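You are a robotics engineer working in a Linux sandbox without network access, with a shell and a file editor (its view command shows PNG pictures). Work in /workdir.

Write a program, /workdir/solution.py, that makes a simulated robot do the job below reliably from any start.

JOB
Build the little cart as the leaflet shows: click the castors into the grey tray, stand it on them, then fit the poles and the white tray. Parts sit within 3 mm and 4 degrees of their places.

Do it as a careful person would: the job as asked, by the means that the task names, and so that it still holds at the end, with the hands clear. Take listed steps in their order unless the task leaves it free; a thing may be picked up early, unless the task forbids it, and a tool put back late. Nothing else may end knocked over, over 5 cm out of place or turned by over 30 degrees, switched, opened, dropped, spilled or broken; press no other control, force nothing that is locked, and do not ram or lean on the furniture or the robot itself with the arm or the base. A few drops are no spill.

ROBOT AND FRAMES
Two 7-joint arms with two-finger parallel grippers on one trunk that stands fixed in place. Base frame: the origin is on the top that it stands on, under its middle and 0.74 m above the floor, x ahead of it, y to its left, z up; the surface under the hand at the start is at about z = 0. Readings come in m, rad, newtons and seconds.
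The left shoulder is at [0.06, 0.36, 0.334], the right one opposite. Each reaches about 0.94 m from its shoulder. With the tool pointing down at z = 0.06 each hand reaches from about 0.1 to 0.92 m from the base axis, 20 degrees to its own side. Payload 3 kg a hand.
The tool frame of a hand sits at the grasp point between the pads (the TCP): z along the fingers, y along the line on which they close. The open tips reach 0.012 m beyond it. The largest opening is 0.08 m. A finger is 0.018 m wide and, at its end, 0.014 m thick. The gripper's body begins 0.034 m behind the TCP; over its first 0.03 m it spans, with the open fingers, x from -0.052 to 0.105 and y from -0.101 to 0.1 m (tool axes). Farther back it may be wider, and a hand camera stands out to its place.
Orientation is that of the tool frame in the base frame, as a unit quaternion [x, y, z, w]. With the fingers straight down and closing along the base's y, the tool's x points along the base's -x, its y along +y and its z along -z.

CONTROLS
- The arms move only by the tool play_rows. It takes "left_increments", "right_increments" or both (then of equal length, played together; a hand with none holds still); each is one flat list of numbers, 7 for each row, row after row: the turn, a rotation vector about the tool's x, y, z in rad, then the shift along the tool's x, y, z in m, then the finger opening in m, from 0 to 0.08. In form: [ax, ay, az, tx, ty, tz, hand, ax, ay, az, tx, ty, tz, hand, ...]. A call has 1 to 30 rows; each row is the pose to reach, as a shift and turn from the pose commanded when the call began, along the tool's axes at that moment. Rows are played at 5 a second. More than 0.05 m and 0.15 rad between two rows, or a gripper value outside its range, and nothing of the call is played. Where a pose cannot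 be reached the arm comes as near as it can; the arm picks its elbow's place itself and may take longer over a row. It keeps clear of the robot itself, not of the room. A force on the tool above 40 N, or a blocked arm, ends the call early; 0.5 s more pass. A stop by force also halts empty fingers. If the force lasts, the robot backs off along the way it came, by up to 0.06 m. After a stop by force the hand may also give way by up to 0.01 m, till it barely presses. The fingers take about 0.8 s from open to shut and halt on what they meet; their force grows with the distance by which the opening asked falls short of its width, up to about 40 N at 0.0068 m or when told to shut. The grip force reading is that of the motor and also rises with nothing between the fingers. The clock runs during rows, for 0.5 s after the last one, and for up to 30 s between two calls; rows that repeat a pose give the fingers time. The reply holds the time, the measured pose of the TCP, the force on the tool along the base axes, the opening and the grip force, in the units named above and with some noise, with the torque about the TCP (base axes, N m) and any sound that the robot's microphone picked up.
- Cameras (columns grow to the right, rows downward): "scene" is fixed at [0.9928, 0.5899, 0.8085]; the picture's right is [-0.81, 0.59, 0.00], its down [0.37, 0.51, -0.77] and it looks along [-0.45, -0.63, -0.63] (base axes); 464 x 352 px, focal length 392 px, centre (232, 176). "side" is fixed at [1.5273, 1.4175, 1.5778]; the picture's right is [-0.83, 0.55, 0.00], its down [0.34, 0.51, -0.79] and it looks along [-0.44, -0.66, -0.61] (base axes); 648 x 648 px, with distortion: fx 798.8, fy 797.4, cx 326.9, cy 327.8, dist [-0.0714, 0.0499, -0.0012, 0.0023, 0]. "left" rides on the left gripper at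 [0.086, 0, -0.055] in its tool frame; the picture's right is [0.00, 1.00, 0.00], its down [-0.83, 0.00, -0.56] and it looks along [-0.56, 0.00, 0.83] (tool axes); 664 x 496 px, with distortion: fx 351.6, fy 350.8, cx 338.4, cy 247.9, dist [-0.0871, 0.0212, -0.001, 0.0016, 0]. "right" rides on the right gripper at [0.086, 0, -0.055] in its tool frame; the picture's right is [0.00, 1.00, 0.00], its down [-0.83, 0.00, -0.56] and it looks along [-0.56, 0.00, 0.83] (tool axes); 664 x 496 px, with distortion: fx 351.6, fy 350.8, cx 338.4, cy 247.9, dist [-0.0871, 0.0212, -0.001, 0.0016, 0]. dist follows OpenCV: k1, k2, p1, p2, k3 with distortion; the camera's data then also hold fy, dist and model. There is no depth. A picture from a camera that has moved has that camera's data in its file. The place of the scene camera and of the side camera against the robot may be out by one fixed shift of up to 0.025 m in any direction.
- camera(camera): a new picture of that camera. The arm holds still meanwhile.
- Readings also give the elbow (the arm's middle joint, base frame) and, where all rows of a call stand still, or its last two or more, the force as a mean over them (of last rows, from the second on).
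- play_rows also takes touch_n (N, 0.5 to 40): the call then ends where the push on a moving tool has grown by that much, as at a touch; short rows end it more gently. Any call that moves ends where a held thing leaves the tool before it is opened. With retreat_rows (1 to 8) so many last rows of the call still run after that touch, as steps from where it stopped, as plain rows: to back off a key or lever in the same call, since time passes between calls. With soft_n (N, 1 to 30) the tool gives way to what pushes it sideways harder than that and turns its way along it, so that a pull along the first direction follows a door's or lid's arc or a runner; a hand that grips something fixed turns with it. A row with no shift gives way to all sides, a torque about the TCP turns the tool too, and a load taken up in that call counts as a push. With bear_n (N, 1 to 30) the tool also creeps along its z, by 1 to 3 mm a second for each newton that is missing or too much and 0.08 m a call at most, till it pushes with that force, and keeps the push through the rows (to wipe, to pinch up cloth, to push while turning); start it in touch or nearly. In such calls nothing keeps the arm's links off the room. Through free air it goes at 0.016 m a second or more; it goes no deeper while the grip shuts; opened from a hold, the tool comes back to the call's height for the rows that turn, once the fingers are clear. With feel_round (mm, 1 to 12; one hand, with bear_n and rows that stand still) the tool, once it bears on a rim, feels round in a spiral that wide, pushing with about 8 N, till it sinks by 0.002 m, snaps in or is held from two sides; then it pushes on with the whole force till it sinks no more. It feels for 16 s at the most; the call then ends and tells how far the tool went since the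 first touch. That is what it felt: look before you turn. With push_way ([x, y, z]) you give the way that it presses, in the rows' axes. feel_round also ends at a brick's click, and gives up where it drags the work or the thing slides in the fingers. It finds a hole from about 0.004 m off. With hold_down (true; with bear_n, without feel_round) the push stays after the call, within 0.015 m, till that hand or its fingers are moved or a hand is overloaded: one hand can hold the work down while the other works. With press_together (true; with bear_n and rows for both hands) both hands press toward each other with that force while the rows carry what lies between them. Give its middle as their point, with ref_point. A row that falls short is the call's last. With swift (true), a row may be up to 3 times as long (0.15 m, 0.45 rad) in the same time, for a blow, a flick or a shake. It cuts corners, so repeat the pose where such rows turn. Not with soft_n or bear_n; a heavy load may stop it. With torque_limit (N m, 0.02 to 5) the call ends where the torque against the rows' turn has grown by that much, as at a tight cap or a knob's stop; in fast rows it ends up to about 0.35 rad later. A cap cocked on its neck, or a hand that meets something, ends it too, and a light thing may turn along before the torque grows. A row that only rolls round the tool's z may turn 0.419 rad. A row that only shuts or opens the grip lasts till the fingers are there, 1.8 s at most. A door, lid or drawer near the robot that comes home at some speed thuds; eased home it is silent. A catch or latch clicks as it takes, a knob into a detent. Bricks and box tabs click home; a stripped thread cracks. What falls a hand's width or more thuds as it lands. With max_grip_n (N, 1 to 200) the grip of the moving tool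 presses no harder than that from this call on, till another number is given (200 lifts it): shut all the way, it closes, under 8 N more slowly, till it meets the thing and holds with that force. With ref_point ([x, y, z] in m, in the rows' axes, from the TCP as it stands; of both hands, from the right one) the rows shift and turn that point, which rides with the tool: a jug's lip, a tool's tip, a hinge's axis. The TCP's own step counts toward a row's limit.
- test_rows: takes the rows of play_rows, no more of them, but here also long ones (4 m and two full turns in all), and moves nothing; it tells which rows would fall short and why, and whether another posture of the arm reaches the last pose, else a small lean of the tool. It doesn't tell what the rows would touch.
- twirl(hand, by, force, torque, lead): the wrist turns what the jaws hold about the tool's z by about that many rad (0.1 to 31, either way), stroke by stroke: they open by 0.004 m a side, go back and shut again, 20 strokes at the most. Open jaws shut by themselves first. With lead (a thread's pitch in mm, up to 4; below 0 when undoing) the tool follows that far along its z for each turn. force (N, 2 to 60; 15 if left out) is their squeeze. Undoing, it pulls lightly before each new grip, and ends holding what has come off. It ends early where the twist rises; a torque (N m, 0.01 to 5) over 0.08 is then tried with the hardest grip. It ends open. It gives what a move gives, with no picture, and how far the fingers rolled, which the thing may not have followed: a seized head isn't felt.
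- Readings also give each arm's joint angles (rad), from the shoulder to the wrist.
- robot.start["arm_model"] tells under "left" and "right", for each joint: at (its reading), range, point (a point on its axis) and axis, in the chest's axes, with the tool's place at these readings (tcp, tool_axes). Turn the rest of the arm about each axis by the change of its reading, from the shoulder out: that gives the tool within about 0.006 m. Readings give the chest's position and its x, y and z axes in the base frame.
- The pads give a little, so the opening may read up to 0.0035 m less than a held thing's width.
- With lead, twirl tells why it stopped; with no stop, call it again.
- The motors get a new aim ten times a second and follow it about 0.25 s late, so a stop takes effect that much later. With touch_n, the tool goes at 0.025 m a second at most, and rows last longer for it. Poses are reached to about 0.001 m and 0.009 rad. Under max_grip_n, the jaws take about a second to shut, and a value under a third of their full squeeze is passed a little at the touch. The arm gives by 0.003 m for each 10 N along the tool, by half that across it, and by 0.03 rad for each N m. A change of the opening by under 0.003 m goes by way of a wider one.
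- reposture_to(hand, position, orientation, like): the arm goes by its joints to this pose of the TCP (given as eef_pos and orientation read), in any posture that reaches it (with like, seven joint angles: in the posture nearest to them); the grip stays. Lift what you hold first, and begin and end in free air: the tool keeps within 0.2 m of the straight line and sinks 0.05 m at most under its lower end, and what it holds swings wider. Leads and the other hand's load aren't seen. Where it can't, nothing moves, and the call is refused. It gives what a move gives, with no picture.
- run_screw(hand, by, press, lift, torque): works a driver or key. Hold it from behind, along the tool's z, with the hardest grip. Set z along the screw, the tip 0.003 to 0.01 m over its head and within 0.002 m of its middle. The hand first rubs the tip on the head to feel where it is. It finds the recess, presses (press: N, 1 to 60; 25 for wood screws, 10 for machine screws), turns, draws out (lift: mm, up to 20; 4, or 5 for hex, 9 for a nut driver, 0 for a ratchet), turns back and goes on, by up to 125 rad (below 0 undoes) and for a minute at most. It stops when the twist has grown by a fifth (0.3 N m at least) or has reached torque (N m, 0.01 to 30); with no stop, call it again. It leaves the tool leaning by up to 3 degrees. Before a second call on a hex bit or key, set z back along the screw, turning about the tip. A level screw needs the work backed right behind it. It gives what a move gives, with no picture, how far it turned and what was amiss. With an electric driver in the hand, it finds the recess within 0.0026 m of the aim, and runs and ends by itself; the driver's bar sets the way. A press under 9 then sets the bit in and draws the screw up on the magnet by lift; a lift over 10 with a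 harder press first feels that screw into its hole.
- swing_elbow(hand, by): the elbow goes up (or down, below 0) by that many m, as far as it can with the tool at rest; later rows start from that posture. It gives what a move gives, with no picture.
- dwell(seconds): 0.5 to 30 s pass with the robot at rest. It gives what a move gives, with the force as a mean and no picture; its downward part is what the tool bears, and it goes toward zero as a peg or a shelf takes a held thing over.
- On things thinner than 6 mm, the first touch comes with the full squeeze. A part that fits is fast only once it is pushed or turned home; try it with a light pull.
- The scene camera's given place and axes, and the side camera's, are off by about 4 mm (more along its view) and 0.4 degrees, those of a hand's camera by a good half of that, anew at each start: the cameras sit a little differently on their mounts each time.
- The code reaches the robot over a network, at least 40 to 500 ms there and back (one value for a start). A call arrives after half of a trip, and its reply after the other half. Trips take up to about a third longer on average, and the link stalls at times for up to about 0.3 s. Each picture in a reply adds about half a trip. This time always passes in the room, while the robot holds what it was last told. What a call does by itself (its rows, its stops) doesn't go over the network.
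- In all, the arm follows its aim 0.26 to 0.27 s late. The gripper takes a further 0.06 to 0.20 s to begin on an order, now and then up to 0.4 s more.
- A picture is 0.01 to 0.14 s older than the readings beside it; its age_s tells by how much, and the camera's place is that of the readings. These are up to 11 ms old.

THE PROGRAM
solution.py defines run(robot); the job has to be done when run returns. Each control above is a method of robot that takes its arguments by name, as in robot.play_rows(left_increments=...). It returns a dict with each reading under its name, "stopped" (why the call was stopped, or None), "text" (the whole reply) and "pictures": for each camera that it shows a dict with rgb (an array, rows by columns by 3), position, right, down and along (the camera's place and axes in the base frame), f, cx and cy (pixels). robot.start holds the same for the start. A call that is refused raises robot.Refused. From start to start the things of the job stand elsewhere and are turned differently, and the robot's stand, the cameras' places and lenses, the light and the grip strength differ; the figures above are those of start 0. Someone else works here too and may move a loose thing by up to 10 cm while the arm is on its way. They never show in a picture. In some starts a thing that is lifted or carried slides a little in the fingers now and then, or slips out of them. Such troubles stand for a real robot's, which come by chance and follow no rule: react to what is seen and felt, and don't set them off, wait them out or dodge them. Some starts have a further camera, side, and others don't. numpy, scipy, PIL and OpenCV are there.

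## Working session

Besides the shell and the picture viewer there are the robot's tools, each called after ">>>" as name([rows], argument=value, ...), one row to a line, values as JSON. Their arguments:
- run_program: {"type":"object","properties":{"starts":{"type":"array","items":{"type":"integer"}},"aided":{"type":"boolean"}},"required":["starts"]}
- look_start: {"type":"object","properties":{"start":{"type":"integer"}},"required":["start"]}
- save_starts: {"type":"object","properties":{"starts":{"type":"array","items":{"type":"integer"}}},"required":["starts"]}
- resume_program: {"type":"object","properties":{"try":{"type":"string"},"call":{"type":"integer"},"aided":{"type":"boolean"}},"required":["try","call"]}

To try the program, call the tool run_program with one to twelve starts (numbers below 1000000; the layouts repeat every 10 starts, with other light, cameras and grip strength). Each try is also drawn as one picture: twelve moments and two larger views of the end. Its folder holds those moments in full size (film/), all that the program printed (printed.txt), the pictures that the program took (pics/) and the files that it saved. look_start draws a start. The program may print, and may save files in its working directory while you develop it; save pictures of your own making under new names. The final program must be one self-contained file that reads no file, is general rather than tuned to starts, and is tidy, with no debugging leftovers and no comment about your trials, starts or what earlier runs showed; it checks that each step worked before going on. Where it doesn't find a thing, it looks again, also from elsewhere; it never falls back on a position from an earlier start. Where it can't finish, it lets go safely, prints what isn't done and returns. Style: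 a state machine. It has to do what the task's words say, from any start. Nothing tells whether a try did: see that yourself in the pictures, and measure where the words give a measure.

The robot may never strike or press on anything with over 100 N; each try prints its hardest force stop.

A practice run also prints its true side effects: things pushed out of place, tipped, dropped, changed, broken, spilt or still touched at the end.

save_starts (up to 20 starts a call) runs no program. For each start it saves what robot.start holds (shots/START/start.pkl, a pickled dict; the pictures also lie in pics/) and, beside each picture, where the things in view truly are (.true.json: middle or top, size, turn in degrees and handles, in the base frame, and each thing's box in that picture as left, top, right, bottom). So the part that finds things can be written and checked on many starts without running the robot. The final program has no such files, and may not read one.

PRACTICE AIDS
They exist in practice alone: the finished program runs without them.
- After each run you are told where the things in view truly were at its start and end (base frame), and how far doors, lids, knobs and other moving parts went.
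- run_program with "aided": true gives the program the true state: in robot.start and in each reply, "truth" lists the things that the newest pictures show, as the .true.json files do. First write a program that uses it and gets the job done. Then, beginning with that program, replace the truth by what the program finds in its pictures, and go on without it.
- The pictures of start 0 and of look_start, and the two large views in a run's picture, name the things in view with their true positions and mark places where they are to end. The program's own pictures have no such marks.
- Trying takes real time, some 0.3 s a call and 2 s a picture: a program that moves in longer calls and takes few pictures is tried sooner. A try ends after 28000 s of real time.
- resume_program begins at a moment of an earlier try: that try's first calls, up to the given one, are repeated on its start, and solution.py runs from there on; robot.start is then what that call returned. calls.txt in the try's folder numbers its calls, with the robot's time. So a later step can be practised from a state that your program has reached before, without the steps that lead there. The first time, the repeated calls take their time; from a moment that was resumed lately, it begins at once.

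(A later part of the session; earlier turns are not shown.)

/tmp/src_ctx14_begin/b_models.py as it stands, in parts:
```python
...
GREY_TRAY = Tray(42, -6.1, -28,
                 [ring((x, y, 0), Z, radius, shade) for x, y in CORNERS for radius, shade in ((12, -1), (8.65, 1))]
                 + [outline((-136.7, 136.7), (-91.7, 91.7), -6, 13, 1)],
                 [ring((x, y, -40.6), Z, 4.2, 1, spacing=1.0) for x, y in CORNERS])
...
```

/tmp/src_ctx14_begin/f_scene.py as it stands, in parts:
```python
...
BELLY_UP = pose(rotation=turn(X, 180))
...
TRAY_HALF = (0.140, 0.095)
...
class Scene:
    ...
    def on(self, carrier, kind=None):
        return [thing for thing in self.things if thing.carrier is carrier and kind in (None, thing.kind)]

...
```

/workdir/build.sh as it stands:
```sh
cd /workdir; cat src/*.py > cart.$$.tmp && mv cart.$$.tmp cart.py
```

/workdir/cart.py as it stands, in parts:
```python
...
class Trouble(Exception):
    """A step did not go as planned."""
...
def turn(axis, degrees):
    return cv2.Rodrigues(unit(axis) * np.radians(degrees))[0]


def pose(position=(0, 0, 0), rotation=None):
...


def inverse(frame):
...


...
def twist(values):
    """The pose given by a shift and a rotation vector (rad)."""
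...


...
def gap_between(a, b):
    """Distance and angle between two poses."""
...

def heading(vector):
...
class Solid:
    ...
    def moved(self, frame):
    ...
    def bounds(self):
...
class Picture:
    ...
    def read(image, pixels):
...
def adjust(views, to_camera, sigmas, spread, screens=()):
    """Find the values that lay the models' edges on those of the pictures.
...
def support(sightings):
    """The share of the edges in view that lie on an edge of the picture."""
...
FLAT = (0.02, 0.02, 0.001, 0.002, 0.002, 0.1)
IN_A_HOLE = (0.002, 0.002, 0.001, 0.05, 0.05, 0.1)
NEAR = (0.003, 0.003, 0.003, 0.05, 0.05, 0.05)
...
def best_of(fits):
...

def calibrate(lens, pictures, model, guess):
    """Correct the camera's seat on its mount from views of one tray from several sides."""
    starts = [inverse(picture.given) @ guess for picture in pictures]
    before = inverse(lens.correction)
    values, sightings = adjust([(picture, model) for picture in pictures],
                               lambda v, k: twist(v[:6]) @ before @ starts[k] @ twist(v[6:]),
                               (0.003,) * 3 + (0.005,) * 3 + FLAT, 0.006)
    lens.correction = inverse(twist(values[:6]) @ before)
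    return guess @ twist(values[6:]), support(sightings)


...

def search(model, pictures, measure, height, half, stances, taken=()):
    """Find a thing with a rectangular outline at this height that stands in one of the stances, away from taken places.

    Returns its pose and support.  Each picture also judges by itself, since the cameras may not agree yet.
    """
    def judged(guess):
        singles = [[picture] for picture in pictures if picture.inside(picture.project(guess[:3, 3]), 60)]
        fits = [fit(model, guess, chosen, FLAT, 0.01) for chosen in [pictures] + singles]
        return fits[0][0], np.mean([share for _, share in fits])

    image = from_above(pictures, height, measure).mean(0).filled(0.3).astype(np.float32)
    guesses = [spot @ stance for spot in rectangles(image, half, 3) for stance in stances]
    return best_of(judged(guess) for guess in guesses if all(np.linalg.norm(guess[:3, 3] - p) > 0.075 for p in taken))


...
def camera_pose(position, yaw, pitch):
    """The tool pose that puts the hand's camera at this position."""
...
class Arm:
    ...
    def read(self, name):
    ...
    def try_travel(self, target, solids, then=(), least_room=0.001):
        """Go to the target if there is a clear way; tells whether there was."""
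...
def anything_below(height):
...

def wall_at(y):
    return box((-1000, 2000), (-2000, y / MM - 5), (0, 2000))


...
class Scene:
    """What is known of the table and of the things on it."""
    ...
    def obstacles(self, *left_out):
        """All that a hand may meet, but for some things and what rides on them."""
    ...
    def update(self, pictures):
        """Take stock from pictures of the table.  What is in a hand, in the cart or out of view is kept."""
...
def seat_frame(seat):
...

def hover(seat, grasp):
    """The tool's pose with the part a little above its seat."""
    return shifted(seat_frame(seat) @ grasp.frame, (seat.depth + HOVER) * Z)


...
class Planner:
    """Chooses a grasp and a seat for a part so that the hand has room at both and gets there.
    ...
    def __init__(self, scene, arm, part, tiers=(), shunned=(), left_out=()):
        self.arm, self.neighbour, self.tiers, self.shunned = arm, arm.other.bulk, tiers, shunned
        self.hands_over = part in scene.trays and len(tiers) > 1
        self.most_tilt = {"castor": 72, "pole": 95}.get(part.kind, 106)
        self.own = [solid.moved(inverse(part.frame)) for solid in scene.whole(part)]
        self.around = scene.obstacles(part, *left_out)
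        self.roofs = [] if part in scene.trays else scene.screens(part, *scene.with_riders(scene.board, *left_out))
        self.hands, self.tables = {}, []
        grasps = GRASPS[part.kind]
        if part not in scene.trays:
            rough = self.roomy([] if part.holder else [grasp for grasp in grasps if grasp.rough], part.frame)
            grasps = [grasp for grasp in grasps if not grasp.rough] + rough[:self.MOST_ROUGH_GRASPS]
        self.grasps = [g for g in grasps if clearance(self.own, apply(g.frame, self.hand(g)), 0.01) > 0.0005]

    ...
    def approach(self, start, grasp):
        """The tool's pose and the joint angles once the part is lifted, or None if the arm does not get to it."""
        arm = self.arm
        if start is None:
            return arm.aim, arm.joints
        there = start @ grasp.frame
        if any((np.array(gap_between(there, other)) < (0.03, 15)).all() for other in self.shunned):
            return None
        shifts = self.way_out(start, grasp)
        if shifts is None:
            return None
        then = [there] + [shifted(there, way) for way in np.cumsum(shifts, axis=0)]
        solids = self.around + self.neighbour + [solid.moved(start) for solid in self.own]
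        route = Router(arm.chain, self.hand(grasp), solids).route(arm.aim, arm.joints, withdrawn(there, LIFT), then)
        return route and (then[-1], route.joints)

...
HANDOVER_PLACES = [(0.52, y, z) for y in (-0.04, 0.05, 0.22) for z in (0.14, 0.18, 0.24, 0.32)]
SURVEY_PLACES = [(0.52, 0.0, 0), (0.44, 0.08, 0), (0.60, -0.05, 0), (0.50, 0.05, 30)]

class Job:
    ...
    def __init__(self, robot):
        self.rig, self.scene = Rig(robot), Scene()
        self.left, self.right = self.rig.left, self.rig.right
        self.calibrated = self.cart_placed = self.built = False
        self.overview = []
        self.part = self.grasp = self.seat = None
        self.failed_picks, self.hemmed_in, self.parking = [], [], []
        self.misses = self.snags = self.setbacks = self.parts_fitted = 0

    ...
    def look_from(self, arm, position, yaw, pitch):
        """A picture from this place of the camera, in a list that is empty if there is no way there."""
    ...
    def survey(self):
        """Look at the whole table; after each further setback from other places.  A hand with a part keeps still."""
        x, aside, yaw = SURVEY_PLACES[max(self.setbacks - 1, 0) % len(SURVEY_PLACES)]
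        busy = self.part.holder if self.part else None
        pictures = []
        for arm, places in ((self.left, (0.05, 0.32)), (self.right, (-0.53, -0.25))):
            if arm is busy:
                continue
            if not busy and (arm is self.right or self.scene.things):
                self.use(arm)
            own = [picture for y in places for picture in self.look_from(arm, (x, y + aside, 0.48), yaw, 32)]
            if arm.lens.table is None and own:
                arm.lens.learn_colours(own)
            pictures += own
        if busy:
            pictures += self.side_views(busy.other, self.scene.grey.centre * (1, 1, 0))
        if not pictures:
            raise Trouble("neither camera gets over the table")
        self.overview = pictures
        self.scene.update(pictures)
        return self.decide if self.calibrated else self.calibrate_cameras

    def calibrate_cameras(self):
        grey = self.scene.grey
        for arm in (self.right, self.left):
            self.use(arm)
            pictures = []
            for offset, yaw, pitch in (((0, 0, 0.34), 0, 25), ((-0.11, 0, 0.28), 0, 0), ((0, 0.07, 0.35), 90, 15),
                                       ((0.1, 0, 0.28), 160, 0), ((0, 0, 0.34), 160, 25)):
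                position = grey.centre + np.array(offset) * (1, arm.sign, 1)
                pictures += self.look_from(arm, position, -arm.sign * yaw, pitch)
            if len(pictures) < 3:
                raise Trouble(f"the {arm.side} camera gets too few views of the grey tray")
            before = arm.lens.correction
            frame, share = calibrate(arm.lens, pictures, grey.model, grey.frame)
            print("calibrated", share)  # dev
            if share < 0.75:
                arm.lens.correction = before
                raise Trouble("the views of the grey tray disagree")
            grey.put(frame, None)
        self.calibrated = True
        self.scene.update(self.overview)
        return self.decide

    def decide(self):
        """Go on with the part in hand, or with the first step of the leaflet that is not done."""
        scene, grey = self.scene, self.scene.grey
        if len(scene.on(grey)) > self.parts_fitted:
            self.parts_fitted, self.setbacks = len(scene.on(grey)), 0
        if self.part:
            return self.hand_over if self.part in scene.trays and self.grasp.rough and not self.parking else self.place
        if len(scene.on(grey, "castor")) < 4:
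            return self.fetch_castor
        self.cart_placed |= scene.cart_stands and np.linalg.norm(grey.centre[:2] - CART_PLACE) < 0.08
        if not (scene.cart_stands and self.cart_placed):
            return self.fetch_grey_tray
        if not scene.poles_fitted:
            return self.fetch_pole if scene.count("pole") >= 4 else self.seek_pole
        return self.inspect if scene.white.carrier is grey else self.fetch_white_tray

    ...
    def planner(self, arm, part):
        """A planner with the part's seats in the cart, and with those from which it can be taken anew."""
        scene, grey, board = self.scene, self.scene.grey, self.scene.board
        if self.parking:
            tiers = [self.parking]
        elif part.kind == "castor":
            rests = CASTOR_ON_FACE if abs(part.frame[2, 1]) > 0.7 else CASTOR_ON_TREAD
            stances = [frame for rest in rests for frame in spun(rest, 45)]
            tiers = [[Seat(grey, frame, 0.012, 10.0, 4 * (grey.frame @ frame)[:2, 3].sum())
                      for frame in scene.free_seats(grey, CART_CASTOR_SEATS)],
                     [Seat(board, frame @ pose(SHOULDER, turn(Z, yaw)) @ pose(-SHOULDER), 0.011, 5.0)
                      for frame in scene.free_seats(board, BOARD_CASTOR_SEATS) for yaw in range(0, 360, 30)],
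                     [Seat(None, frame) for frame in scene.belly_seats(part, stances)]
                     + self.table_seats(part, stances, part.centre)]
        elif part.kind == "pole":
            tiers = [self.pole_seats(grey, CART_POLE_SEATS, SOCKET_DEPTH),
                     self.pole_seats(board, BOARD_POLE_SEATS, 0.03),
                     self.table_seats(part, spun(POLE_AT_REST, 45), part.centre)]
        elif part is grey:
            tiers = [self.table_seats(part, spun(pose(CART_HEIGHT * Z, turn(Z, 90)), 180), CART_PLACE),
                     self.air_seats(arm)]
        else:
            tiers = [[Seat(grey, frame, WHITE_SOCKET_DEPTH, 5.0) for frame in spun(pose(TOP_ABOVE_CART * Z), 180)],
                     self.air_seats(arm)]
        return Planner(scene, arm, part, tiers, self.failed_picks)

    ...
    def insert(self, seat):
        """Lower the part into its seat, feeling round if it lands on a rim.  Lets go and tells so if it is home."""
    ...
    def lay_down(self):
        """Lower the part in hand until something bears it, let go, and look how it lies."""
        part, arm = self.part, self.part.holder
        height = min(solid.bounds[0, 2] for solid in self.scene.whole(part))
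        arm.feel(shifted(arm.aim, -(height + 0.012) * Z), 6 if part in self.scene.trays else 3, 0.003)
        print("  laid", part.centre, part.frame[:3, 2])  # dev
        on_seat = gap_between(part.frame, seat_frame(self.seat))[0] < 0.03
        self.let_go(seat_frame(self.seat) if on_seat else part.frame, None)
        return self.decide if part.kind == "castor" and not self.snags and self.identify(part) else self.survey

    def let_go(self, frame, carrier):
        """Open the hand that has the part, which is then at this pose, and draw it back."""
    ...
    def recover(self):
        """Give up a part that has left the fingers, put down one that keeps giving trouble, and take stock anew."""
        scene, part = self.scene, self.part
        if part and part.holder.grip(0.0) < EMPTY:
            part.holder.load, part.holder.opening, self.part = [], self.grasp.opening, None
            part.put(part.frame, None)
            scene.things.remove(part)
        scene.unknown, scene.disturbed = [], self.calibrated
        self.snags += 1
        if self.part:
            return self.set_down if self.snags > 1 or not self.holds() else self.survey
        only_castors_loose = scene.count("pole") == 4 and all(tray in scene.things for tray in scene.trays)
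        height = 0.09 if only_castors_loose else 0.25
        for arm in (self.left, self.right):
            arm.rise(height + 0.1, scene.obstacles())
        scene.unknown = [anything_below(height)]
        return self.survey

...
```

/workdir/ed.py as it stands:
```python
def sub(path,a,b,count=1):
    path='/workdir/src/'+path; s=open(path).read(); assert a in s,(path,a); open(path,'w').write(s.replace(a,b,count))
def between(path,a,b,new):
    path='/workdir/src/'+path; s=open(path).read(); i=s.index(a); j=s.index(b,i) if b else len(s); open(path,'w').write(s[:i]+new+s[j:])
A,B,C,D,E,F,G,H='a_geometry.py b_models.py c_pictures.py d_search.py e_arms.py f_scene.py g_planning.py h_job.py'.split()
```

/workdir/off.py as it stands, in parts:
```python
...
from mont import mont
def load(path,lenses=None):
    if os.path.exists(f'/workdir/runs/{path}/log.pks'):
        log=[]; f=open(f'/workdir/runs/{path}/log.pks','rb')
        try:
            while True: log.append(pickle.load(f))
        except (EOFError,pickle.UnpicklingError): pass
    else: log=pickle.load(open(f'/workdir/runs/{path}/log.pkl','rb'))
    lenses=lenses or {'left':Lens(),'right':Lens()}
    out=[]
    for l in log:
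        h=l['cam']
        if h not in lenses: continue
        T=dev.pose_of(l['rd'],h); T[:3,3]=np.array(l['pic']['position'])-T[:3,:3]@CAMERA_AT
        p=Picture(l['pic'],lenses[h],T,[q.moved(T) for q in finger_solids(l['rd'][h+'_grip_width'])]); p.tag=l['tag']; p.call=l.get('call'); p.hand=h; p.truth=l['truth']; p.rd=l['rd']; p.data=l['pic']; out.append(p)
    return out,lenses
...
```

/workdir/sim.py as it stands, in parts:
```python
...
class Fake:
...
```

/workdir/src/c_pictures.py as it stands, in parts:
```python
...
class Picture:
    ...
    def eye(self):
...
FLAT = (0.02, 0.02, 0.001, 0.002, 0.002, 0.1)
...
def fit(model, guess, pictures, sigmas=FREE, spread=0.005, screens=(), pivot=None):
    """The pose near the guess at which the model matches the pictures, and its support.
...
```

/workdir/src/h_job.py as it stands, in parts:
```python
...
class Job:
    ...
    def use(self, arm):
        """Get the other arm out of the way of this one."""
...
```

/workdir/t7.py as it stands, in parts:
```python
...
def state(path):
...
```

```bash
cd /workdir && cat src/e_arms.py
```

```text
# -------------------------------------------------------------------------------- arms

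class Chain:
    """The joints of one arm, to foresee what it reaches and where its links will be."""

    # Balls that cover the right forearm: from the wrist's middle, along the forearm and along the wrist's axis.
    FOREARM = np.array([(-0.37, 0), (-0.31, 0), (-0.25, 0), (-0.19, 0.03), (-0.13, 0.06), (-0.065, 0.075),
                        (0, 0.08), (0, 0.035), (0, -0.005)])
    RADIUS = 0.065

    def __init__(self, model, chest, tool_pose):
        self.at = np.array(model["at"])
        self.low, self.high = np.array(model["range"]).T + [[0.06], [-0.06]]
        self.points = apply(chest, model["point"])
        self.axes = unit(np.array(model["axis"]) @ chest[:3, :3].T)
        self.tool = tool_pose
        self.mirror = np.sign(self.axes[4] @ (self.points[4] - self.points[3]))

    def forward(self, joints):
        frame, points, directions = np.eye(4), [], []
        for point, axis, change in zip(self.points, self.axes, joints - self.at):
            points.append(frame[:3, :3] @ point + frame[:3, 3])
            directions.append(frame[:3, :3] @ axis)
            rotation = cv2.Rodrigues(axis * change)[0]
            frame = frame @ pose(point - rotation @ point, rotation)
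        return frame @ self.tool, np.array(points), np.array(directions)

    def follow(self, poses, joints):
        """The joint angles at each pose of a path, or None if the arm falls short."""
        postures, low, high = [], np.minimum(self.low, joints), np.maximum(self.high, joints)
        for target in poses:
            for _ in range(12):
                frame, points, directions = self.forward(joints)
                miss = np.r_[target[:3, 3] - frame[:3, 3], 0.3 * rotation_vector(target[:3, :3] @ frame[:3, :3].T)]
                if miss @ miss < 0.002 ** 2:
                    break
                freedom = np.clip(np.minimum(joints - low, high - joints) / 0.3, 0.15, 1)
                slopes = np.vstack([np.cross(directions, frame[:3, 3] - points).T, 0.3 * directions.T]) * freedom
                step = freedom * (slopes.T @ np.linalg.solve(slopes @ slopes.T + 2e-4 * np.eye(6), miss))
                joints = np.clip(joints + step / max(1.0, np.abs(step).max() / 0.3), low, high)
            else:
                return None
            postures.append(joints)
        return postures

    def postures(self, target):
        """Fresh joint angles that reach a pose: with the elbow up, then ever farther to either side."""
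        for swing in (0.0, 0.6, -0.6, 1.2, -1.2):
            joints = np.array([-0.6 * swing, 0.3, swing, 1.8, 0.0, 1.25, (self.low[6] + self.high[6]) / 2])
            frame, points, directions = self.forward(joints)
            aside = heading(target[:3, 3] - 0.2 * target[:3, 2] - points[0]) - heading(frame[:3, 3] - points[0])
            joints[0] += np.radians(aside) * np.sign(directions[0, 2])
            frame, _, directions = self.forward(joints)
            joints[6] += np.radians(wrapped(yaw_of(target) - yaw_of(frame))) * np.sign(directions[6, 2])
            joints = np.clip(joints, self.low, self.high)
            followed = self.follow(glide(self.forward(joints)[0], target, 0.1, 25), joints)
            if followed:
                yield followed[-1]

    def forearm(self, joints):
        _, points, directions = self.forward(joints)
        return points[4] + self.mirror * self.FOREARM @ directions[4:6]

    def at_ease(self, joints):
        """Whether the shoulder and the forearm are not twisted far, and the wrist can still turn both ways."""
        untwisted = (np.abs(joints[[0, 2, 4]]) < (1.6, 1.6, 2.4)).all()
        return untwisted and self.low[6] + 0.03 < joints[6] < self.high[6] - 0.03

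    def links(self, joints):
        _, points, directions = self.forward(joints)
        spine = np.vstack([points[1:4], points[4] + self.mirror * self.FOREARM[[0, 2, 4, 6]] @ directions[4:6]]) / MM
        wrist = (points[4] + np.outer((-0.055, 0.13), self.mirror * directions[5])) / MM
        return [rod(a, b, self.RADIUS / MM) for a, b in (*zip(spine, spine[1:]), wrist)]


HAND_SKIN = skin_of(HAND_SOLIDS, 0.012)


def hand_points(opening, load=()):
    """Points on the hand, its fingers and its load, in the tool's frame."""
    return np.vstack([HAND_SKIN, skin_of(finger_solids(opening), 0.006)] + [solid.skin(0.014)[0] for solid in load])


def camera_pose(position, yaw, pitch):
    """The tool pose that puts the hand's camera at this position."""
    frame = tool(position, yaw, pitch)
    return shifted(frame, -frame[:3, :3] @ CAMERA_AT)


def postures_along(corners, step):
    """Joint angles at most a step (rad) apart on the way through some postures, without the first."""
    return [posture for a, b in zip(corners, corners[1:])
            for posture in np.linspace(a, b, int(np.abs(b - a).max() / step) + 2)[1:]]


# A route is a path of the tool, then stops of pose and joint angles, and the joint angles at the end.
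Route = namedtuple("Route", "path stops joints")


class Router:
    """Finds ways among the solids for an arm and for some points that ride on its tool.

    A load is carried as low as it can be, and is not swung out toward the table's edge.
    """

    MARGIN = 0.022
    DESCENT_STEP = 0.011
    HIGHEST = 0.56

    def __init__(self, chain, points, solids, loaded=False):
        self.chain, self.points, self.solids, self.loaded = chain, points, solids, loaded

    def room(self, poses):
        return clearance(self.solids, np.array([apply(frame, self.points) for frame in poses]), 0.03)

    def forearm_room(self, postures):
        places = np.array([self.chain.forearm(posture) for posture in postures])
        return clearance(self.solids, places, 0.1) - Chain.RADIUS

    def forearm_clear(self, postures):
        return self.forearm_room(postures) > 0.01

    def follow(self, path, joints, watched=0):
        """The joint angles along a path, if the arm is at ease and clear from the watched pose on; else None."""
        postures = self.chain.follow(path, joints)
        fine = postures and all(map(self.chain.at_ease, postures[watched:])) and self.forearm_clear(postures[watched:])
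        return postures if fine else None

    def clear(self, path, end):
        """Whether a path to or from a tight place comes no nearer to anything than that end of it must."""
        return self.room(path) > min(0.008, self.room([end])) - 0.002

    def uprights(self, start, target):
        """For ever greater heights: the way up from the start and the way down to the target, while both are clear."""
        for height in np.arange(max(start[2, 3], target[2, 3]), self.HIGHEST, 0.02):
            lifted, above = (shifted(end, (height - end[2, 3]) * Z) for end in (start, target))
            rise, descent = glide(start, lifted, 0.02, 7), [above] + glide(above, target, self.DESCENT_STEP, 7)
            if self.room([lifted, above]) >= self.MARGIN:
                if not (self.clear(rise, start) and self.clear(descent, target)):
                    return
                yield rise, descent

    @staticmethod
    def crossings(start, end, extra_turn):
        """Level ways between two poses: straight, bowed, or round a corner with the turn before or after it."""
        straight, way = glide(start, end, 0.03, 6, extra_turn), end[:3, 3] - start[:3, 3]
        yield straight
        if np.linalg.norm(way) < 0.08:
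            return
        bulge = np.sin(np.linspace(0, np.pi, len(straight) + 1)[1:])
        for bow in (0.15, -0.15, 0.3, -0.3):
            yield [shifted(frame, bow * share * np.cross(way, Z)) for frame, share in zip(straight, bulge)]
        for leg in (way * X, way * Y):
            for corner, turns in ((shifted(start, leg), (0, extra_turn)), (shifted(end, leg - way), (extra_turn, 0))):
                yield glide(start, corner, 0.03, 6, turns[0]) + glide(corner, end, 0.03, 6, turns[1])

    def sagging(self, start, across, target):
        """The way from the start to the target that hangs as far under a level crossing as there is room."""
        def room_below(frame):
            most = frame[2, 3] - min(start[2, 3], target[2, 3])
            return next((drop for drop in np.arange(0, most, 0.015)
                         if self.room([shifted(frame, -(drop + 0.015) * Z)]) < self.MARGIN), most)

        drops = np.array([room_below(frame) for frame in across])
        drops = np.minimum(drops, np.minimum(np.r_[drops[1:], across[-1][2, 3] - target[2, 3]],
                                             np.r_[across[0][2, 3] - start[2, 3], drops[:-1]]))
        drops = np.maximum(np.minimum.accumulate(drops), np.minimum.accumulate(drops[::-1])[::-1])
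        way = [start] + [shifted(frame, -drop * Z) for frame, drop in zip(across, drops)]
        path = [frame for a, b in zip(way, way[1:]) for frame in glide(a, b, 0.04, 7)]
        return path + glide(way[-1], target, self.DESCENT_STEP, 7)

    def ways(self, start, target, extra_turn):
        """Clear paths to the target: straight if it is near; then up, across and down, the lowest first."""
        if not extra_turn and (np.array(gap_between(start, target)) < (0.12, 10)).all():
            straight = glide(start, target, self.DESCENT_STEP, 7)
            if self.room(straight) > np.clip(self.room([start, target]) - 0.002, 0.005, self.MARGIN):
                yield straight, 0
        farthest = max(start[0, 3], target[0, 3]) + 0.05 if self.loaded else np.inf
        for rise, descent in self.uprights(start, target):
            for across in self.crossings(rise[-1], descent[0], extra_turn):
                if max(frame[0, 3] for frame in across) < farthest and self.room(across) >= self.MARGIN:
                    if self.loaded:
                        yield self.sagging(start, rise[-1:] + across, target), 1
                    yield rise + across + descent[1:], len(rise)

    def direct(self, start, joints, target, then):
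        """The first of these paths that the arm can follow, and after which the further poses are reached."""
        spin = wrapped(yaw_of(target) - yaw_of(start))
        for extra_turn in (0.0, -360.0 * np.sign(spin)):
            if self.follow(glide(start, target, 0.1, 30, extra_turn) + then, joints, -1 - len(then)):
                for path, watched in itertools.islice(self.ways(start, target, extra_turn), 10):
                    postures = self.follow(path + then, joints, watched)
                    if postures:
                        return Route(path, [], postures[-1])
        return None

    def way_up(self, end, joints, height):
        """A clear path up to a height and the joint angles along it; or else no move.

        If need be it takes a step aside, or the tool turns and straightens up on the way.
        """
        top = shifted(end, (height - end[2, 3]) * Z)
        asides = [turn(Z, yaw) @ X * far for far in (0.08, 0.16) for yaw in range(0, 360, 45)]
        bends = [(top, top)]
        bends += [(corner, shifted(top, aside)) for aside in asides for corner in (top, shifted(end, aside))]
        bends += [(shifted(end, first * Z), tool(top[:3, 3], yaw_of(end) + spin))
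                  for first in (0.1, 0.03, 0.0) for spin in (0, 50, -50) if not self.loaded]
        for corner, last in bends:
            if self.room([last]) >= self.MARGIN:
                path = [end] + glide(end, corner, 0.02, 7) + glide(corner, last, 0.02, 7)
                postures = self.clear(path, end) and self.chain.follow(path, joints)
                if postures and self.forearm_clear(postures[2:]):
                    return path, postures
        return [end], [joints]

    def small_steps(self, frame):
        """The poses beside and above a pose; for an empty hand also straighter and turned ones."""
        steps = [shifted(frame, 0.012 * np.array(way)) for way in itertools.product((0, -1, 1), (0, -1, 1), (1, 0))]
        turns = [pose(frame[:3, 3], turn(Z, spin) @ frame[:3, :3]) for spin in (-6, 6)]
        return steps if self.loaded else steps + glide(frame, tool(frame[:3, 3], yaw_of(frame)), 1, 6)[:1] + turns

    def escape(self, start, joints, height):
        """A path that works its way up to a height, or as high as it gets, and gives up no room that it has won."""
        queue, seen, best = [(0.0, 0, [start], joints, -np.inf)], set(), [start]
        while queue and len(seen) < 20000 and best[-1][2, 3] < height:
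            _, _, path, before, least = heapq.heappop(queue)
            postures = self.chain.follow(path[-1:], before)
            rooms = postures and np.minimum((self.room(path[-1:]), self.forearm_room(postures)), 0.014)
            if postures and (rooms > least).all():
                best, least = max(best, path, key=lambda way: way[-1][2, 3]), np.maximum(least, rooms - 0.002)
                for frame in self.small_steps(path[-1]):
                    key, rank = tuple((frame - start).round(3).ravel()), 0.004 * len(path) - frame[2, 3]
                    if key not in seen:
                        seen.add(key)
                        heapq.heappush(queue, (rank, len(seen), path + [frame], postures[0], least))
        return best[1:]

    def swings(self, first, last):
        """Ways of the joints between two postures: straight, or with the tool drawn in from its arc half way."""
        yield [first, last]
        start, middle, end = (self.chain.forward(posture)[0] for posture in (first, (first + last) / 2, last))
        drawn_in = pose((start[:3, 3] + end[:3, 3]) / 2, middle[:3, :3])
        for posture in (self.chain.follow(glide(middle, drawn_in, 0.05, 7), (first + last) / 2) or [])[-1:]:
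            yield [first, posture, last]

    def by_the_joints(self, start, joints, target, then):
        """A way that goes up if it can, swings into a fresh posture, and comes down in it."""
        arrivals = list(filter(None, (self.follow([target] + then, q) for q in self.chain.postures(target))))
        for height in np.arange(max(start[2, 3], target[2, 3]), self.HIGHEST, 0.1) if arrivals else ():
            rise, (*_, first) = self.way_up(start, joints, height)
            for arrival in arrivals[:3]:
                ascent, postures = self.way_up(target, arrival[0], height)
                for corners in self.swings(first, postures[-1]):
                    swept = postures_along(corners, 0.06)
                    frames = [self.chain.forward(q)[0] for q in swept]
                    if self.forearm_clear(swept) and self.room(frames) >= self.MARGIN:
                        stops = [(self.chain.forward(q)[0], q) for q in postures_along(corners, 0.8)[:-1]]
                        return Route(rise[1:], stops + list(zip(ascent, postures))[::2][::-1], arrival[-1])
        return None

    def route(self, start, joints, target, then, least_room=0.001, may_swing=True):
        """A direct way, or else one by the joints; or None."""
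        if self.room([target]) < least_room:
            return None
        direct = self.direct(start, joints, target, then)
        return direct if direct or not may_swing else self.by_the_joints(start, joints, target, then)


class Rig:
    """The robot and its newest readings."""

    def __init__(self, robot):
        self.robot, self.reading = robot, robot.start
        self.left, self.right = Arm(self, "left"), Arm(self, "right")

    def call(self, control, **arguments):
        try:
            self.reading = getattr(self.robot, control)(**arguments)
        except self.robot.Refused as refusal:
            raise Trouble(f"{control} was refused: {refusal}") from refusal
        return self.reading


class Arm:
    """One arm with its gripper and its camera.  Its load is a list of solids in the tool's frame."""

    def __init__(self, rig, side):
        self.rig, self.side = rig, side
        self.sign = 1 if side == "left" else -1
        self.lens = Lens()
        self.opening = 0.08
        self.bias = np.zeros(3)
        self.load = []
        self.heard_click = False
        self.aim = self.tool
        start = rig.robot.start
        chest = pose(start["chest position"], np.array(start["chest axes"]).T)
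        self.chain = Chain(start["arm_model"][side], chest, self.tool)

    def read(self, name):
        return np.array(self.rig.reading[f"{self.side}_{name}"], float)

    @property
    def other(self):
        return self.rig.right if self is self.rig.left else self.rig.left

    @property
    def tool(self):
        return pose(self.read("eef_pos") + self.bias, Rotation.from_quat(self.read("orientation")).as_matrix())

    @property
    def width(self):
        return float(self.read("grip_width"))

    @property
    def joints(self):
        return self.read("joint angles")

    @property
    def solids(self):
        return self.placed(HAND_SOLIDS + finger_solids(self.width)) + self.chain.links(self.joints)

    @property
    def bulk(self):
        return self.solids + self.placed(self.load)

    def placed(self, solids):
        return [solid.moved(self.tool) for solid in solids]

    def look(self):
        """Take a picture.  The camera's place also tells the small bias of the tool's reading."""
        data = self.rig.robot.camera(camera=self.side)["pictures"][self.side]
        change = np.array(data["position"]) - apply(self.tool, CAMERA_AT)
        self.bias, self.aim = self.bias + change, shifted(self.aim, change)
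        return Picture(data, self.lens, self.tool, self.placed(finger_solids(self.width)) + self.other.solids,
                       self.placed(self.load) + self.other.placed(self.other.load))

    def play(self, poses, **options):
        """Go through the poses; returns why the arm stopped early, or None.

        Rows count from the commanded pose, which is not reported.  The aim keeps track of it
        and is drawn a little toward the measured pose after each call.
        """
        while poses:
            start, rows = self.aim, []
            for target in poses[:30]:
                change = inverse(start) @ target
                rows.append([*rotation_vector(change[:3, :3]), *change[:3, 3], self.opening])
                if np.linalg.norm(rows[-1][:3]) > 2.8:
                    break
            reply = self.rig.call("play_rows", **{f"{self.side}_increments": np.ravel(rows).tolist()}, **options)
            self.heard_click |= "snap" in reply["text"] or "click" in reply["text"]
            end, poses = poses[len(rows) - 1], poses[len(rows):]
            miss = inverse(end) @ self.tool
            miss = np.r_[miss[:3, 3], rotation_vector(miss[:3, :3])]
            if "on the row's line" in (reply["stopped"] or "") and gap_between(start, end)[1] < 1:
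                way = unit(end[:3, 3] - start[:3, 3])
                self.aim = shifted(end, way * (way @ (self.tool[:3, 3] - end[:3, 3])))
                return reply["stopped"]
            if reply["stopped"] or "bear_n" in options:
                self.aim = self.tool
                return reply["stopped"]
            if np.linalg.norm(miss[:3]) > 0.012 or np.linalg.norm(miss[3:]) > 0.06:
                self.swing_to(self.tool, self.joints)
                return "it fell short"
            self.aim = end @ twist(0.3 * miss)
        return None

    def run(self, poses, **options):
        stopped = self.play(poses, **options)
        if stopped:
            raise Trouble(f"the {self.side} arm stopped: {stopped}")

    def move(self, target, step=0.03, **options):
        self.run(glide(self.aim, target, step, 6), **options)

    def shift(self, way, step=0.03, **options):
        self.move(shifted(self.aim, way), step, **options)

    def feel(self, target, force, step=0.005):
        """Move toward the target until something is touched; tells whether something was."""
        stopped = self.play(glide(self.aim, target, step, 2), touch_n=force)
        if stopped and "force" not in stopped:
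            raise Trouble(f"the {self.side} arm stopped: {stopped}")
        return bool(stopped)

    def feel_round(self, force):
        """Bear down on a rim and feel round for the hole."""
        self.play([self.aim] * 2, bear_n=force, feel_round=3, push_way=(-self.aim[2, :3]).tolist())

    def grip(self, opening, **options):
        self.opening = opening
        self.play([self.aim] * 3, **options)
        return self.width

    def router(self, solids):
        points = hand_points(max(self.opening, self.width), self.load)
        return Router(self.chain, points, solids + self.other.bulk, bool(self.load))

    def rise(self, height, solids):
        self.run(self.router(solids).escape(self.aim, self.joints, height))

    def try_travel(self, target, solids, then=(), least_room=0.001):
        """Go to the target if there is a clear way; tells whether there was."""
        route = self.router(solids).route(self.aim, self.joints, target, list(then), least_room)
        if route is None:
            return False
        self.run(route.path)
        for frame, posture in route.stops:
            self.swing_to(frame, posture)
        return True

    def swing_to(self, frame, posture):
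        reply = self.rig.call("reposture_to", hand=self.side, position=(frame[:3, 3] - self.bias).tolist(),
                              orientation=Rotation.from_matrix(frame[:3, :3]).as_quat().tolist(), like=posture.tolist())
        self.aim = self.tool
        if reply["stopped"]:
            raise Trouble(f"the {self.side} arm stopped: {reply['stopped']}")

    def travel(self, target, solids, then=()):
        if not self.try_travel(target, solids, then):
            raise Trouble(f"the {self.side} arm has no clear way")
```

```bash
cd /workdir && cat > /tmp/e.py <<'E'
import sys; sys.path.insert(0,'/workdir')
from ed import *
sub(D,'''def search(model, pictures, measure, height, half, stances, taken=()):''','''def search(model, pictures, measure, height, half, stances, taken=(), sigmas=FLAT):''')
sub(D,'''fit(model, guess, chosen, FLAT, 0.01)''','''fit(model, guess, chosen, sigmas, 0.01)''')
sub(C,'''IN_A_HOLE = (''','''UNCALIBRATED = (0.02, 0.02, 0.006, 0.008, 0.008, 0.1)
IN_A_HOLE = (''')
sub(F,'''def wall_at(y):''','''def glimpse_grey_tray(pictures):
    """The rough pose of the upturned grey tray, from cameras that are not calibrated yet."""
    height = GREY_TRAY.hull.moved(BELLY_UP).bounds[1, 2]
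    frame, _ = search(GREY_TRAY, pictures, plasticlike, height, TRAY_HALF, [BELLY_UP], sigmas=UNCALIBRATED)
    return pose(frame[:3, 3] * (1, 1, 0), turn(Z, heading(frame[:3, 0]))) @ BELLY_UP


def wall_at(y):''')
sub(H,'''(arm is self.right or self.scene.things)''','''(arm is self.right or self.overview)''')
between(H,'''        self.overview = pictures
''','''    def decide(self):''','''        self.overview = pictures
        return self.take_stock if self.calibrated else self.calibrate_cameras

    def calibrate_cameras(self):
        """Learn how each camera sits from views of the grey tray, keeping above all else that may stand there."""
        self.scene.unknown = [anything_below(0.2)]
        grey = glimpse_grey_tray(self.overview)
        for arm in (self.right, self.left):
            self.use(arm)
            pictures = []
            for offset, yaw, pitch in CALIBRATION_VIEWS:
                position = grey[:3, 3] + np.array(offset) * (1, arm.sign, 1)
                pictures += self.look_from(arm, position, -arm.sign * yaw, pitch)
            if len(pictures) < 3:
                raise Trouble(f"the {arm.side} camera gets too few views of the grey tray")
            before = arm.lens.correction
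            grey, share = calibrate(arm.lens, pictures, GREY_TRAY, grey)
            print("calibrated", len(pictures), share, arm.lens.correction[:3, 3] * 1000)  # dev
            if share < 0.75:
                arm.lens.correction = before
                raise Trouble("the views of the grey tray disagree")
        self.calibrated = True
        return self.take_stock

    def take_stock(self):
        self.scene.update(self.overview)
        return self.decide

''')
sub(H,'''SURVEY_PLACES = [''','''CALIBRATION_VIEWS = [((0, 0, 0.34), 0, 25), ((-0.11, 0, 0.292), 0, 0), ((0, 0.07, 0.35), 90, 15),
                     ((0.1, 0, 0.292), 160, 0), ((0, 0, 0.34), 160, 25)]
SURVEY_PLACES = [''')
# no laying down again in the same way
sub(H,'''        self.failed_picks, self.hemmed_in, self.parking = [], [], []''','''        self.failed_picks, self.laid, self.hemmed_in, self.parking = [], [], [], []''')
sub(H,'''            self.parts_fitted, self.setbacks = len(scene.on(grey)), 0''','''            self.parts_fitted, self.setbacks, self.laid = len(scene.on(grey)), 0, []''')
sub(H,'''        return Planner(scene, arm, part, tiers, self.failed_picks)''','''        if part not in scene.trays:
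            tiers[-1] = [seat for seat in tiers[-1] if not among(seat.local, self.laid)]
        return Planner(scene, arm, part, tiers, self.failed_picks)''')
sub(H,'''        self.let_go(seat_frame(self.seat) if on_seat else part.frame, None)
''','''        self.let_go(seat_frame(self.seat) if on_seat else part.frame, None)
        self.laid.append(part.frame)
''')
sub(H,'''        scene.unknown, scene.disturbed = [], self.calibrated''','''        scene.unknown, scene.disturbed, self.laid = [], self.calibrated, []''')
sub(G,'''        if any((np.array(gap_between(there, other)) < (0.03, 15)).all() for other in self.shunned):''','''        if among(there, self.shunned):''')
sub(G,'''def hover(seat, grasp):''','''def among(frame, others):
    """Whether a pose is much the same as one of the others."""
    return any((np.array(gap_between(frame, other)) < (0.03, 15)).all() for other in others)


def hover(seat, grasp):''')
E
python /tmp/e.py && cat > t76.py <<'E'
"""robustness of glimpse + calibrate against large camera offsets"""
from t7 import *
import re
rng=np.random.default_rng(0)
for run in sys.argv[1:]:
    tr=open(f'runs/{run}/trace.txt').read(); c=int(re.search(r'== fetch_castor call (\d+)',tr).group(1)); k=int(re.search(r'== calibrate_cameras call \d+ pic (\d+)',tr).group(1))
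    job,pics=pictures(run,c); true={a:getattr(job,a).lens.correction for a in('left','right')}; given=[p.given for p in pics]
    for trial in range(3):
        err={a:twist(rng.normal(size=6)*np.array([2.3,2.3,3.5,4,4,4])*0.001*(1.8 if trial else 0)) if trial else true[a] for a in true}
        for p,g in zip(pics,given): p.given=g@true[p.hand]@inverse(err[p.hand]); p.lens.correction=np.eye(4)
        G=glimpse_grey_tray(pics[:4]); out=f'{run} glimpse {np.round((G-job.scene.grey.frame)[:2,3]*1000)}'
        for a in('right','left'):
            P=[p for p in pics[k:k+10] if p.hand==a]; L=getattr(job,a).lens
            G,s=calibrate(L,P,GREY_TRAY,G); d,an=gap_between(L.correction,err[a])
            out+=f' | {a} err {np.round(err[a][:3,3]*1000)} share {s:.2f} left {d*1000:.1f} {an:.2f}'
        so=sys.stdout; sys.stdout=open('/dev/null','w')
        sc=Scene()
        try: sc.update(pics[:4]); r=' '.join(t.kind[0] for t in sc.things)+f' {heading(sc.board.frame[:3,0]):.0f}'
        except Trouble as e: r=str(e)
        sys.stdout=so; print(out,r)
E
(python t76.py 041_start69 041_start68 040_start64 041_start73 039_start52 039_start55 > /tmp/o1 2>&1 &  python t76.py 041_start62 041_start63 041_start65 041_start66 041_start67 041_start70 > /tmp/o2 2>&1; wait; cat /tmp/o1 /tmp/o2)
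```

```text
041_start62 glimpse [ 1. -1.] | right err [ 0. -2. -1.] share 0.94 left 0.2 0.03 | left err [ 1.  1. -3.] share 0.94 left 0.0 0.00 b p p p p c c c c g w 0
041_start62 glimpse [1. 1.] | right err [ 5.  4. -4.] share 0.94 left 0.5 0.09 | left err [ 1. -1.  4.] share 0.94 left 0.4 0.07 b p p p p c c c c g w 0
041_start62 glimpse [-2. 11.] | right err [ 2.  4. -1.] share 0.53 left 2.2 0.38 | left err [-10.  -1.  -8.] share 0.63 left 10.7 0.16 b p p p p c c c c g w 0
041_start63 glimpse [-0. -4.] | right err [ 2.  1. -2.] share 0.96 left 0.1 0.01 | left err [ 0. -0.  1.] share 0.94 left 0.0 0.00 b p p p p c c g w s s 0
041_start63 glimpse [1. 2.] | right err [-4. -1. -1.] share 0.96 left 0.2 0.04 | left err [ 4.  0. -5.] share 0.94 left 0.4 0.08 b p p p p c c g w s s 0
041_start63 glimpse [7. 6.] | right err [6. 3. 2.] share 0.55 left 4.9 0.72 | left err [-3. -1.  5.] share 0.95 left 0.6 0.21 b p p p p c c g w s s 1
041_start65 glimpse [-1.  2.] | right err [-1.  2. -1.] share 0.94 left 0.4 0.05 | left err [-0.  0. -3.] share 0.93 left 0.0 0.01 b p p p p c c g w s s 0
041_start65 glimpse [-5.  5.] | right err [-5.  2.  3.] share 0.94 left 0.5 0.06 | left err [7. 5. 2.] share 0.34 left 5.1 0.47 b p p p p c c g w s s 0
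041_start65 glimpse [-0. -5.] | right err [7. 5. 4.] share 0.23 left 9.3 0.66 | left err [-2. -5. 11.] share 0.93 left 0.3 0.05 the board is not found
041_start66 glimpse [1. 1.] | right err [ 1.  0. -3.] share 0.96 left 0.5 0.06 | left err [-2.  1. -5.] share 0.94 left 0.1 0.01 b p p p p c c c g w s 0
041_start66 glimpse [-4. -1.] | right err [0. 8. 1.] share 0.57 left 3.2 0.38 | left err [ 4. -3. 11.] share 0.94 left 1.0 0.15 b p p p p c c c g w s -0
041_start66 glimpse [-2.  4.] | right err [-1.  7. -3.] share 0.96 left 0.4 0.11 | left err [-5.  3.  4.] share 0.94 left 0.3 0.19 b p p p p c c c g w s 0
041_start67 glimpse [-1.  1.] | right err [-1.  1.  2.] share 0.96 left 0.2 0.02 | left err [-1.  1. -0.] share 0.96 left 0.0 0.00 b p p p p c c g w s s 0
041_start67 glimpse [-2.  5.] | right err [-1. -4.  6.] share 0.96 left 0.4 0.12 | left err [ 1. -2. -8.] share 0.96 left 0.4 0.11 b p p p p c c g w s s 0
041_start67 glimpse [ 0. -2.] | right err [ 3. -3.  9.] share 0.96 left 0.2 0.10 | left err [-9.  2. -4.] share 0.96 left 0.3 0.06 b p p p p c c g w s s 0
041_start70 glimpse [ 4. -0.] | right err [0. 1. 1.] share 0.94 left 0.0 0.00 | left err [-0. -2. -0.] share 0.93 left 0.0 0.00 b p p p p c c c g w s -0
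041_start70 glimpse [-5.  9.] | right err [-6.  1. -4.] share 0.63 left 7.2 0.12 | left err [3. 3. 0.] share 0.93 left 0.3 0.12 b p p p p c c c g w s -0
041_start70 glimpse [-4.  8.] | right err [-10.   5.   2.] share 0.53 left 9.3 0.27 | left err [ 1.  5. -0.] share 0.93 left 0.6 0.12 b p p p p c c c g w s -0
```

```bash
cd /workdir && cat /tmp/o1 | tail -3; cat > /tmp/e.py <<'E'
import sys; sys.path.insert(0,'/workdir')
from ed import *
between(C,'''def calibrate(lens''',None,'''def calibrate(pictures, model, guess):
    """From views of one tray from several sides: the camera's seat on its mount and the tray's pose; their support."""
    def attempt(spread):
        values, sightings = adjust([(picture, model) for picture in pictures],
                                   lambda v, k: twist(v[:6]) @ starts[k] @ twist(v[6:]),
                                   (0.003,) * 3 + (0.005,) * 3 + FLAT, spread)
        return (inverse(twist(values[:6])), guess @ twist(values[6:])), support(sightings)

    starts = [inverse(picture.given) @ guess for picture in pictures]
    return best_of(map(attempt, (0.006, 0.011, 0.018)))


''')
sub(H,'''            before = arm.lens.correction
            grey, share = calibrate(arm.lens, pictures, GREY_TRAY, grey)
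            print("calibrated", len(pictures), share, arm.lens.correction[:3, 3] * 1000)  # dev
            if share < 0.75:
                arm.lens.correction = before
                raise Trouble("the views of the grey tray disagree")
''','''            (correction, grey), share = calibrate(pictures, GREY_TRAY, grey)
            print("calibrated", len(pictures), share, correction[:3, 3] * 1000)  # dev
            if share < 0.75:
                raise Trouble("the views of the grey tray disagree")
            arm.lens.correction = correction
''')
E
python /tmp/e.py; sed -i 's/G,s=calibrate(L,P,GREY_TRAY,G)/(L.correction,G),s=calibrate(P,GREY_TRAY,G)/' t76.py; sh build.sh
python t76.py 041_start69 041_start68 040_start64 041_start73 039_start52 039_start55 > /tmp/o1 2>&1 &
sleep 3; python t76.py 041_start62 041_start63 041_start65 041_start66 041_start67 041_start70 > /tmp/o2 2>&1; wait; cat /tmp/o1 /tmp/o2 | sed 's/^04._start//; s/err //g; s/share //g'
```

```text
62 glimpse [ 1. -1.] | right [ 0. -2. -1.] 0.94 left 0.2 0.03 | left [ 1.  1. -3.] 0.94 left 0.0 0.00 b p p p p c c c c g w 0
62 glimpse [1. 1.] | right [ 5.  4. -4.] 0.94 left 0.5 0.09 | left [ 1. -1.  4.] 0.94 left 0.4 0.07 b p p p p c c c c g w 0
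62 glimpse [-2. 11.] | right [ 2.  4. -1.] 0.94 left 0.7 0.12 | left [-10.  -1.  -8.] 0.94 left 0.4 0.09 b p p p p c c c c g w 0
63 glimpse [-0. -4.] | right [ 2.  1. -2.] 0.96 left 0.1 0.01 | left [ 0. -0.  1.] 0.94 left 0.0 0.00 b p p p p c c g w s s 0
63 glimpse [1. 2.] | right [-4. -1. -1.] 0.96 left 0.2 0.04 | left [ 4.  0. -5.] 0.94 left 0.4 0.08 b p p p p c c g w s s 0
63 glimpse [7. 6.] | right [6. 3. 2.] 0.96 left 0.3 0.13 | left [-3. -1.  5.] 0.95 left 0.5 0.21 b p p p p c c g w s s 0
65 glimpse [-1.  2.] | right [-1.  2. -1.] 0.94 left 0.4 0.05 | left [-0.  0. -3.] 0.93 left 0.0 0.01 b p p p p c c g w s s 0
65 glimpse [-5.  5.] | right [-5.  2.  3.] 0.94 left 0.5 0.06 | left [7. 5. 2.] 0.93 left 0.4 0.09 b p p p p c c g w s s 0
65 glimpse [-0. -5.] | right [7. 5. 4.] 0.94 left 0.3 0.12 | left [-2. -5. 11.] 0.93 left 0.5 0.06 b p p p p c c g w s s 0
66 glimpse [1. 1.] | right [ 1.  0. -3.] 0.96 left 0.5 0.06 | left [-2.  1. -5.] 0.94 left 0.1 0.01 b p p p p c c c g w s 0
66 glimpse [-4. -1.] | right [0. 8. 1.] 0.96 left 0.5 0.10 | left [ 4. -3. 11.] 0.94 left 1.1 0.17 b p p p p c c c g w s 0
66 glimpse [-2.  4.] | right [-1.  7. -3.] 0.96 left 0.4 0.11 | left [-5.  3.  4.] 0.94 left 0.4 0.19 b p p p p c c c g w s 0
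67 glimpse [-1.  1.] | right [-1.  1.  2.] 0.96 left 0.2 0.02 | left [-1.  1. -0.] 0.96 left 0.0 0.00 b p p p p c c g w s s 0
67 glimpse [-2.  5.] | right [-1. -4.  6.] 0.96 left 0.4 0.12 | left [ 1. -2. -8.] 0.96 left 0.4 0.11 b p p p p c c g w s s 0
67 glimpse [ 0. -2.] | right [ 3. -3.  9.] 0.96 left 0.2 0.10 | left [-9.  2. -4.] 0.96 left 0.3 0.06 b p p p p c c g w s s 0
70 glimpse [ 4. -0.] | right [0. 1. 1.] 0.94 left 0.0 0.00 | left [-0. -2. -0.] 0.93 left 0.0 0.00 b p p p p c c c g w s -0
70 glimpse [-5.  9.] | right [-6.  1. -4.] 0.94 left 0.1 0.05 | left [3. 3. 0.] 0.93 left 0.3 0.12 b p p p p c c c g w s -0
70 glimpse [-4.  8.] | right [-10.   5.   2.] 0.94 left 0.6 0.12 | left [ 1.  5. -0.] 0.93 left 0.5 0.11 b p p p p c c c g w s -0
```

```bash
cd /workdir && free -g | head -2; sed -i 's/^def load(path,lenses=None):/def load(path,lenses=None,most=int(os.environ.get("MOST",9999))):/; s/^    for l in log:/    for l in log[:most]:/' off.py; MOST=32 python t76.py 041_start69 041_start68 040_start64 041_start73 039_start52 039_start55 2>&1 | sed 's/^04._start//; s/err //g; s/share //g'; df -h /workdir | tail -1
cat > t77.py <<'E'
from sim import *
for run in sys.argv[1:]:
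    tr=open(f'runs/{run}/trace.txt').read(); c=int(re.search(r'== calibrate_cameras call (\d+)',tr).group(1))
    job=state(f'{run}/state{c}.pkl'); g=job.scene.grey.centre*(1,1,0); real=job.scene; job.scene=Scene(); f=Fake(job); out=''
    for arm in (job.right,job.left):
        job.use(arm); n0=len(f.log)
        for offset,yaw,pitch in CALIBRATION_VIEWS:
            out+=str(int(arm.try_travel(camera_pose(g+np.array(offset)*(1,arm.sign,1),-arm.sign*yaw,pitch),job.scene.obstacles(),least_room=0.02)))
        out+=f' rows {len(f.log)-n0} swings {sum(l[1]=="swing" for l in f.log[n0:])} | '
    print(run,out)
E
python t77.py 040_start60 040_start61 041_start62 041_start63 040_start64 041_start65 041_start66 041_start67 041_start68 041_start69
```

```text
               total        used        free      shared  buff/cache   available
Mem:               3           0           3           0           0           3
69 glimpse [ 4. -1.] | right [-1.  1.  6.] 0.94 left 0.2 0.03 | left [ 1. -2. -3.] 0.95 left 0.0 0.00 b p p p p c c c g w s 0
69 glimpse [ 1. -3.] | right [ 5.  4. -4.] 0.94 left 0.5 0.10 | left [ 1. -1.  4.] 0.94 left 0.2 0.04 b p p p p c c c g w s 0
69 glimpse [ 0. -0.] | right [ 2.  4. -1.] 0.94 left 0.4 0.09 | left [-10.  -1.  -8.] 0.94 left 0.4 0.08 b p p p p c c c g w s 0
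68 glimpse [0. 1.] | right [-0.  1.  2.] 0.95 left 0.2 0.03 | left [ 1. -2. -5.] 0.92 left 0.0 0.00 b p p p p c c c g w s 0
68 glimpse [-0.  2.] | right [-4. -1. -1.] 0.95 left 0.4 0.08 | left [ 4.  0. -5.] 0.92 left 0.3 0.06 b p p p p c c c g w s 0
68 glimpse [7. 6.] | right [6. 3. 2.] 0.95 left 0.5 0.22 | left [-3. -1.  5.] 0.92 left 0.5 0.20 b p p p p c c c g w s 0
64 glimpse [-2.  4.] | right [-2.  3.  2.] 0.95 left 0.1 0.01 | left [ 1.  1. -7.] 0.93 left 0.0 0.00 b p p p p c c c c g w -0
64 glimpse [-2. -3.] | right [-5.  2.  3.] 0.95 left 0.2 0.07 | left [7. 5. 2.] 0.93 left 0.5 0.14 b p p p p c c c c g w -0
64 glimpse [-6. -3.] | right [7. 5. 4.] 0.95 left 0.5 0.09 | left [-2. -5. 11.] 0.93 left 0.8 0.13 b p p p p c c c c g w -0
73 glimpse [-0.  2.] | right [-1.  2.  2.] 0.94 left 0.7 0.09 | left [ 0. -1. -5.] 0.95 left 0.1 0.01 b p p p p c c g w s s 0
73 glimpse [-6. -1.] | right [0. 8. 1.] 0.94 left 0.7 0.08 | left [ 4. -3. 11.] 0.95 left 1.0 0.18 b p p p p c c g w s s 0
73 glimpse [0. 2.] | right [-1.  7. -3.] 0.94 left 0.7 0.20 | left [-5.  3.  4.] 0.95 left 0.6 0.25 b p p p p c c g w s s 0
039_start52 glimpse [-2. -2.] | right [ 1.  0. -1.] 0.94 left 0.2 0.03 | left [-2.  2.  3.] 0.96 left 0.0 0.00 b p p p p c c c c g w -0
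039_start52 glimpse [-1.  4.] | right [-1. -4.  6.] 0.94 left 0.8 0.13 | left [ 1. -2. -8.] 0.96 left 0.5 0.14 b p p p p c c c c g w 0
039_start52 glimpse [-1.  9.] | right [ 3. -3.  9.] 0.94 left 0.3 0.07 | left [-9.  2. -4.] 0.96 left 0.3 0.09 b p p p p c c c c g w 0
039_start55 glimpse [1. 5.] | right [-1. -1.  4.] 0.94 left 0.4 0.05 | left [-1.  3. -2.] 0.95 left 0.0 0.01 b p p p p c c g w s s -0
039_start55 glimpse [-5.  9.] | right [-6.  1. -4.] 0.94 left 0.3 0.06 | left [3. 3. 0.] 0.95 left 0.4 0.13 b p p p p c c g w s s 0
039_start55 glimpse [-1.  0.] | right [-10.   5.   2.] 0.94 left 1.0 0.15 | left [ 1.  5. -0.] 0.95 left 0.5 0.10 b p p p p c c g w s s -0
/dev/vda        252G  7.4G   74G  10% /
040_start60 11111 rows 72 swings 0 | 11111 rows 81 swings 0 | 
040_start61 11111 rows 71 swings 0 | 11111 rows 82 swings 0 | 
041_start62 11111 rows 72 swings 0 | 11111 rows 81 swings 0 | 
041_start63 11111 rows 71 swings 0 | 11111 rows 82 swings 0 | 
040_start64 11111 rows 72 swings 0 | 11111 rows 81 swings 0 | 
041_start65 11111 rows 72 swings 0 | 11111 rows 82 swings 0 | 
041_start66 11111 rows 71 swings 0 | 11111 rows 82 swings 0 | 
041_start67 11111 rows 70 swings 0 | 11111 rows 83 swings 0 | 
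041_start68 11111 rows 72 swings 0 | 11111 rows 81 swings 0 | 
041_start69 11111 rows 74 swings 0 | 11111 rows 82 swings 0 | 
```

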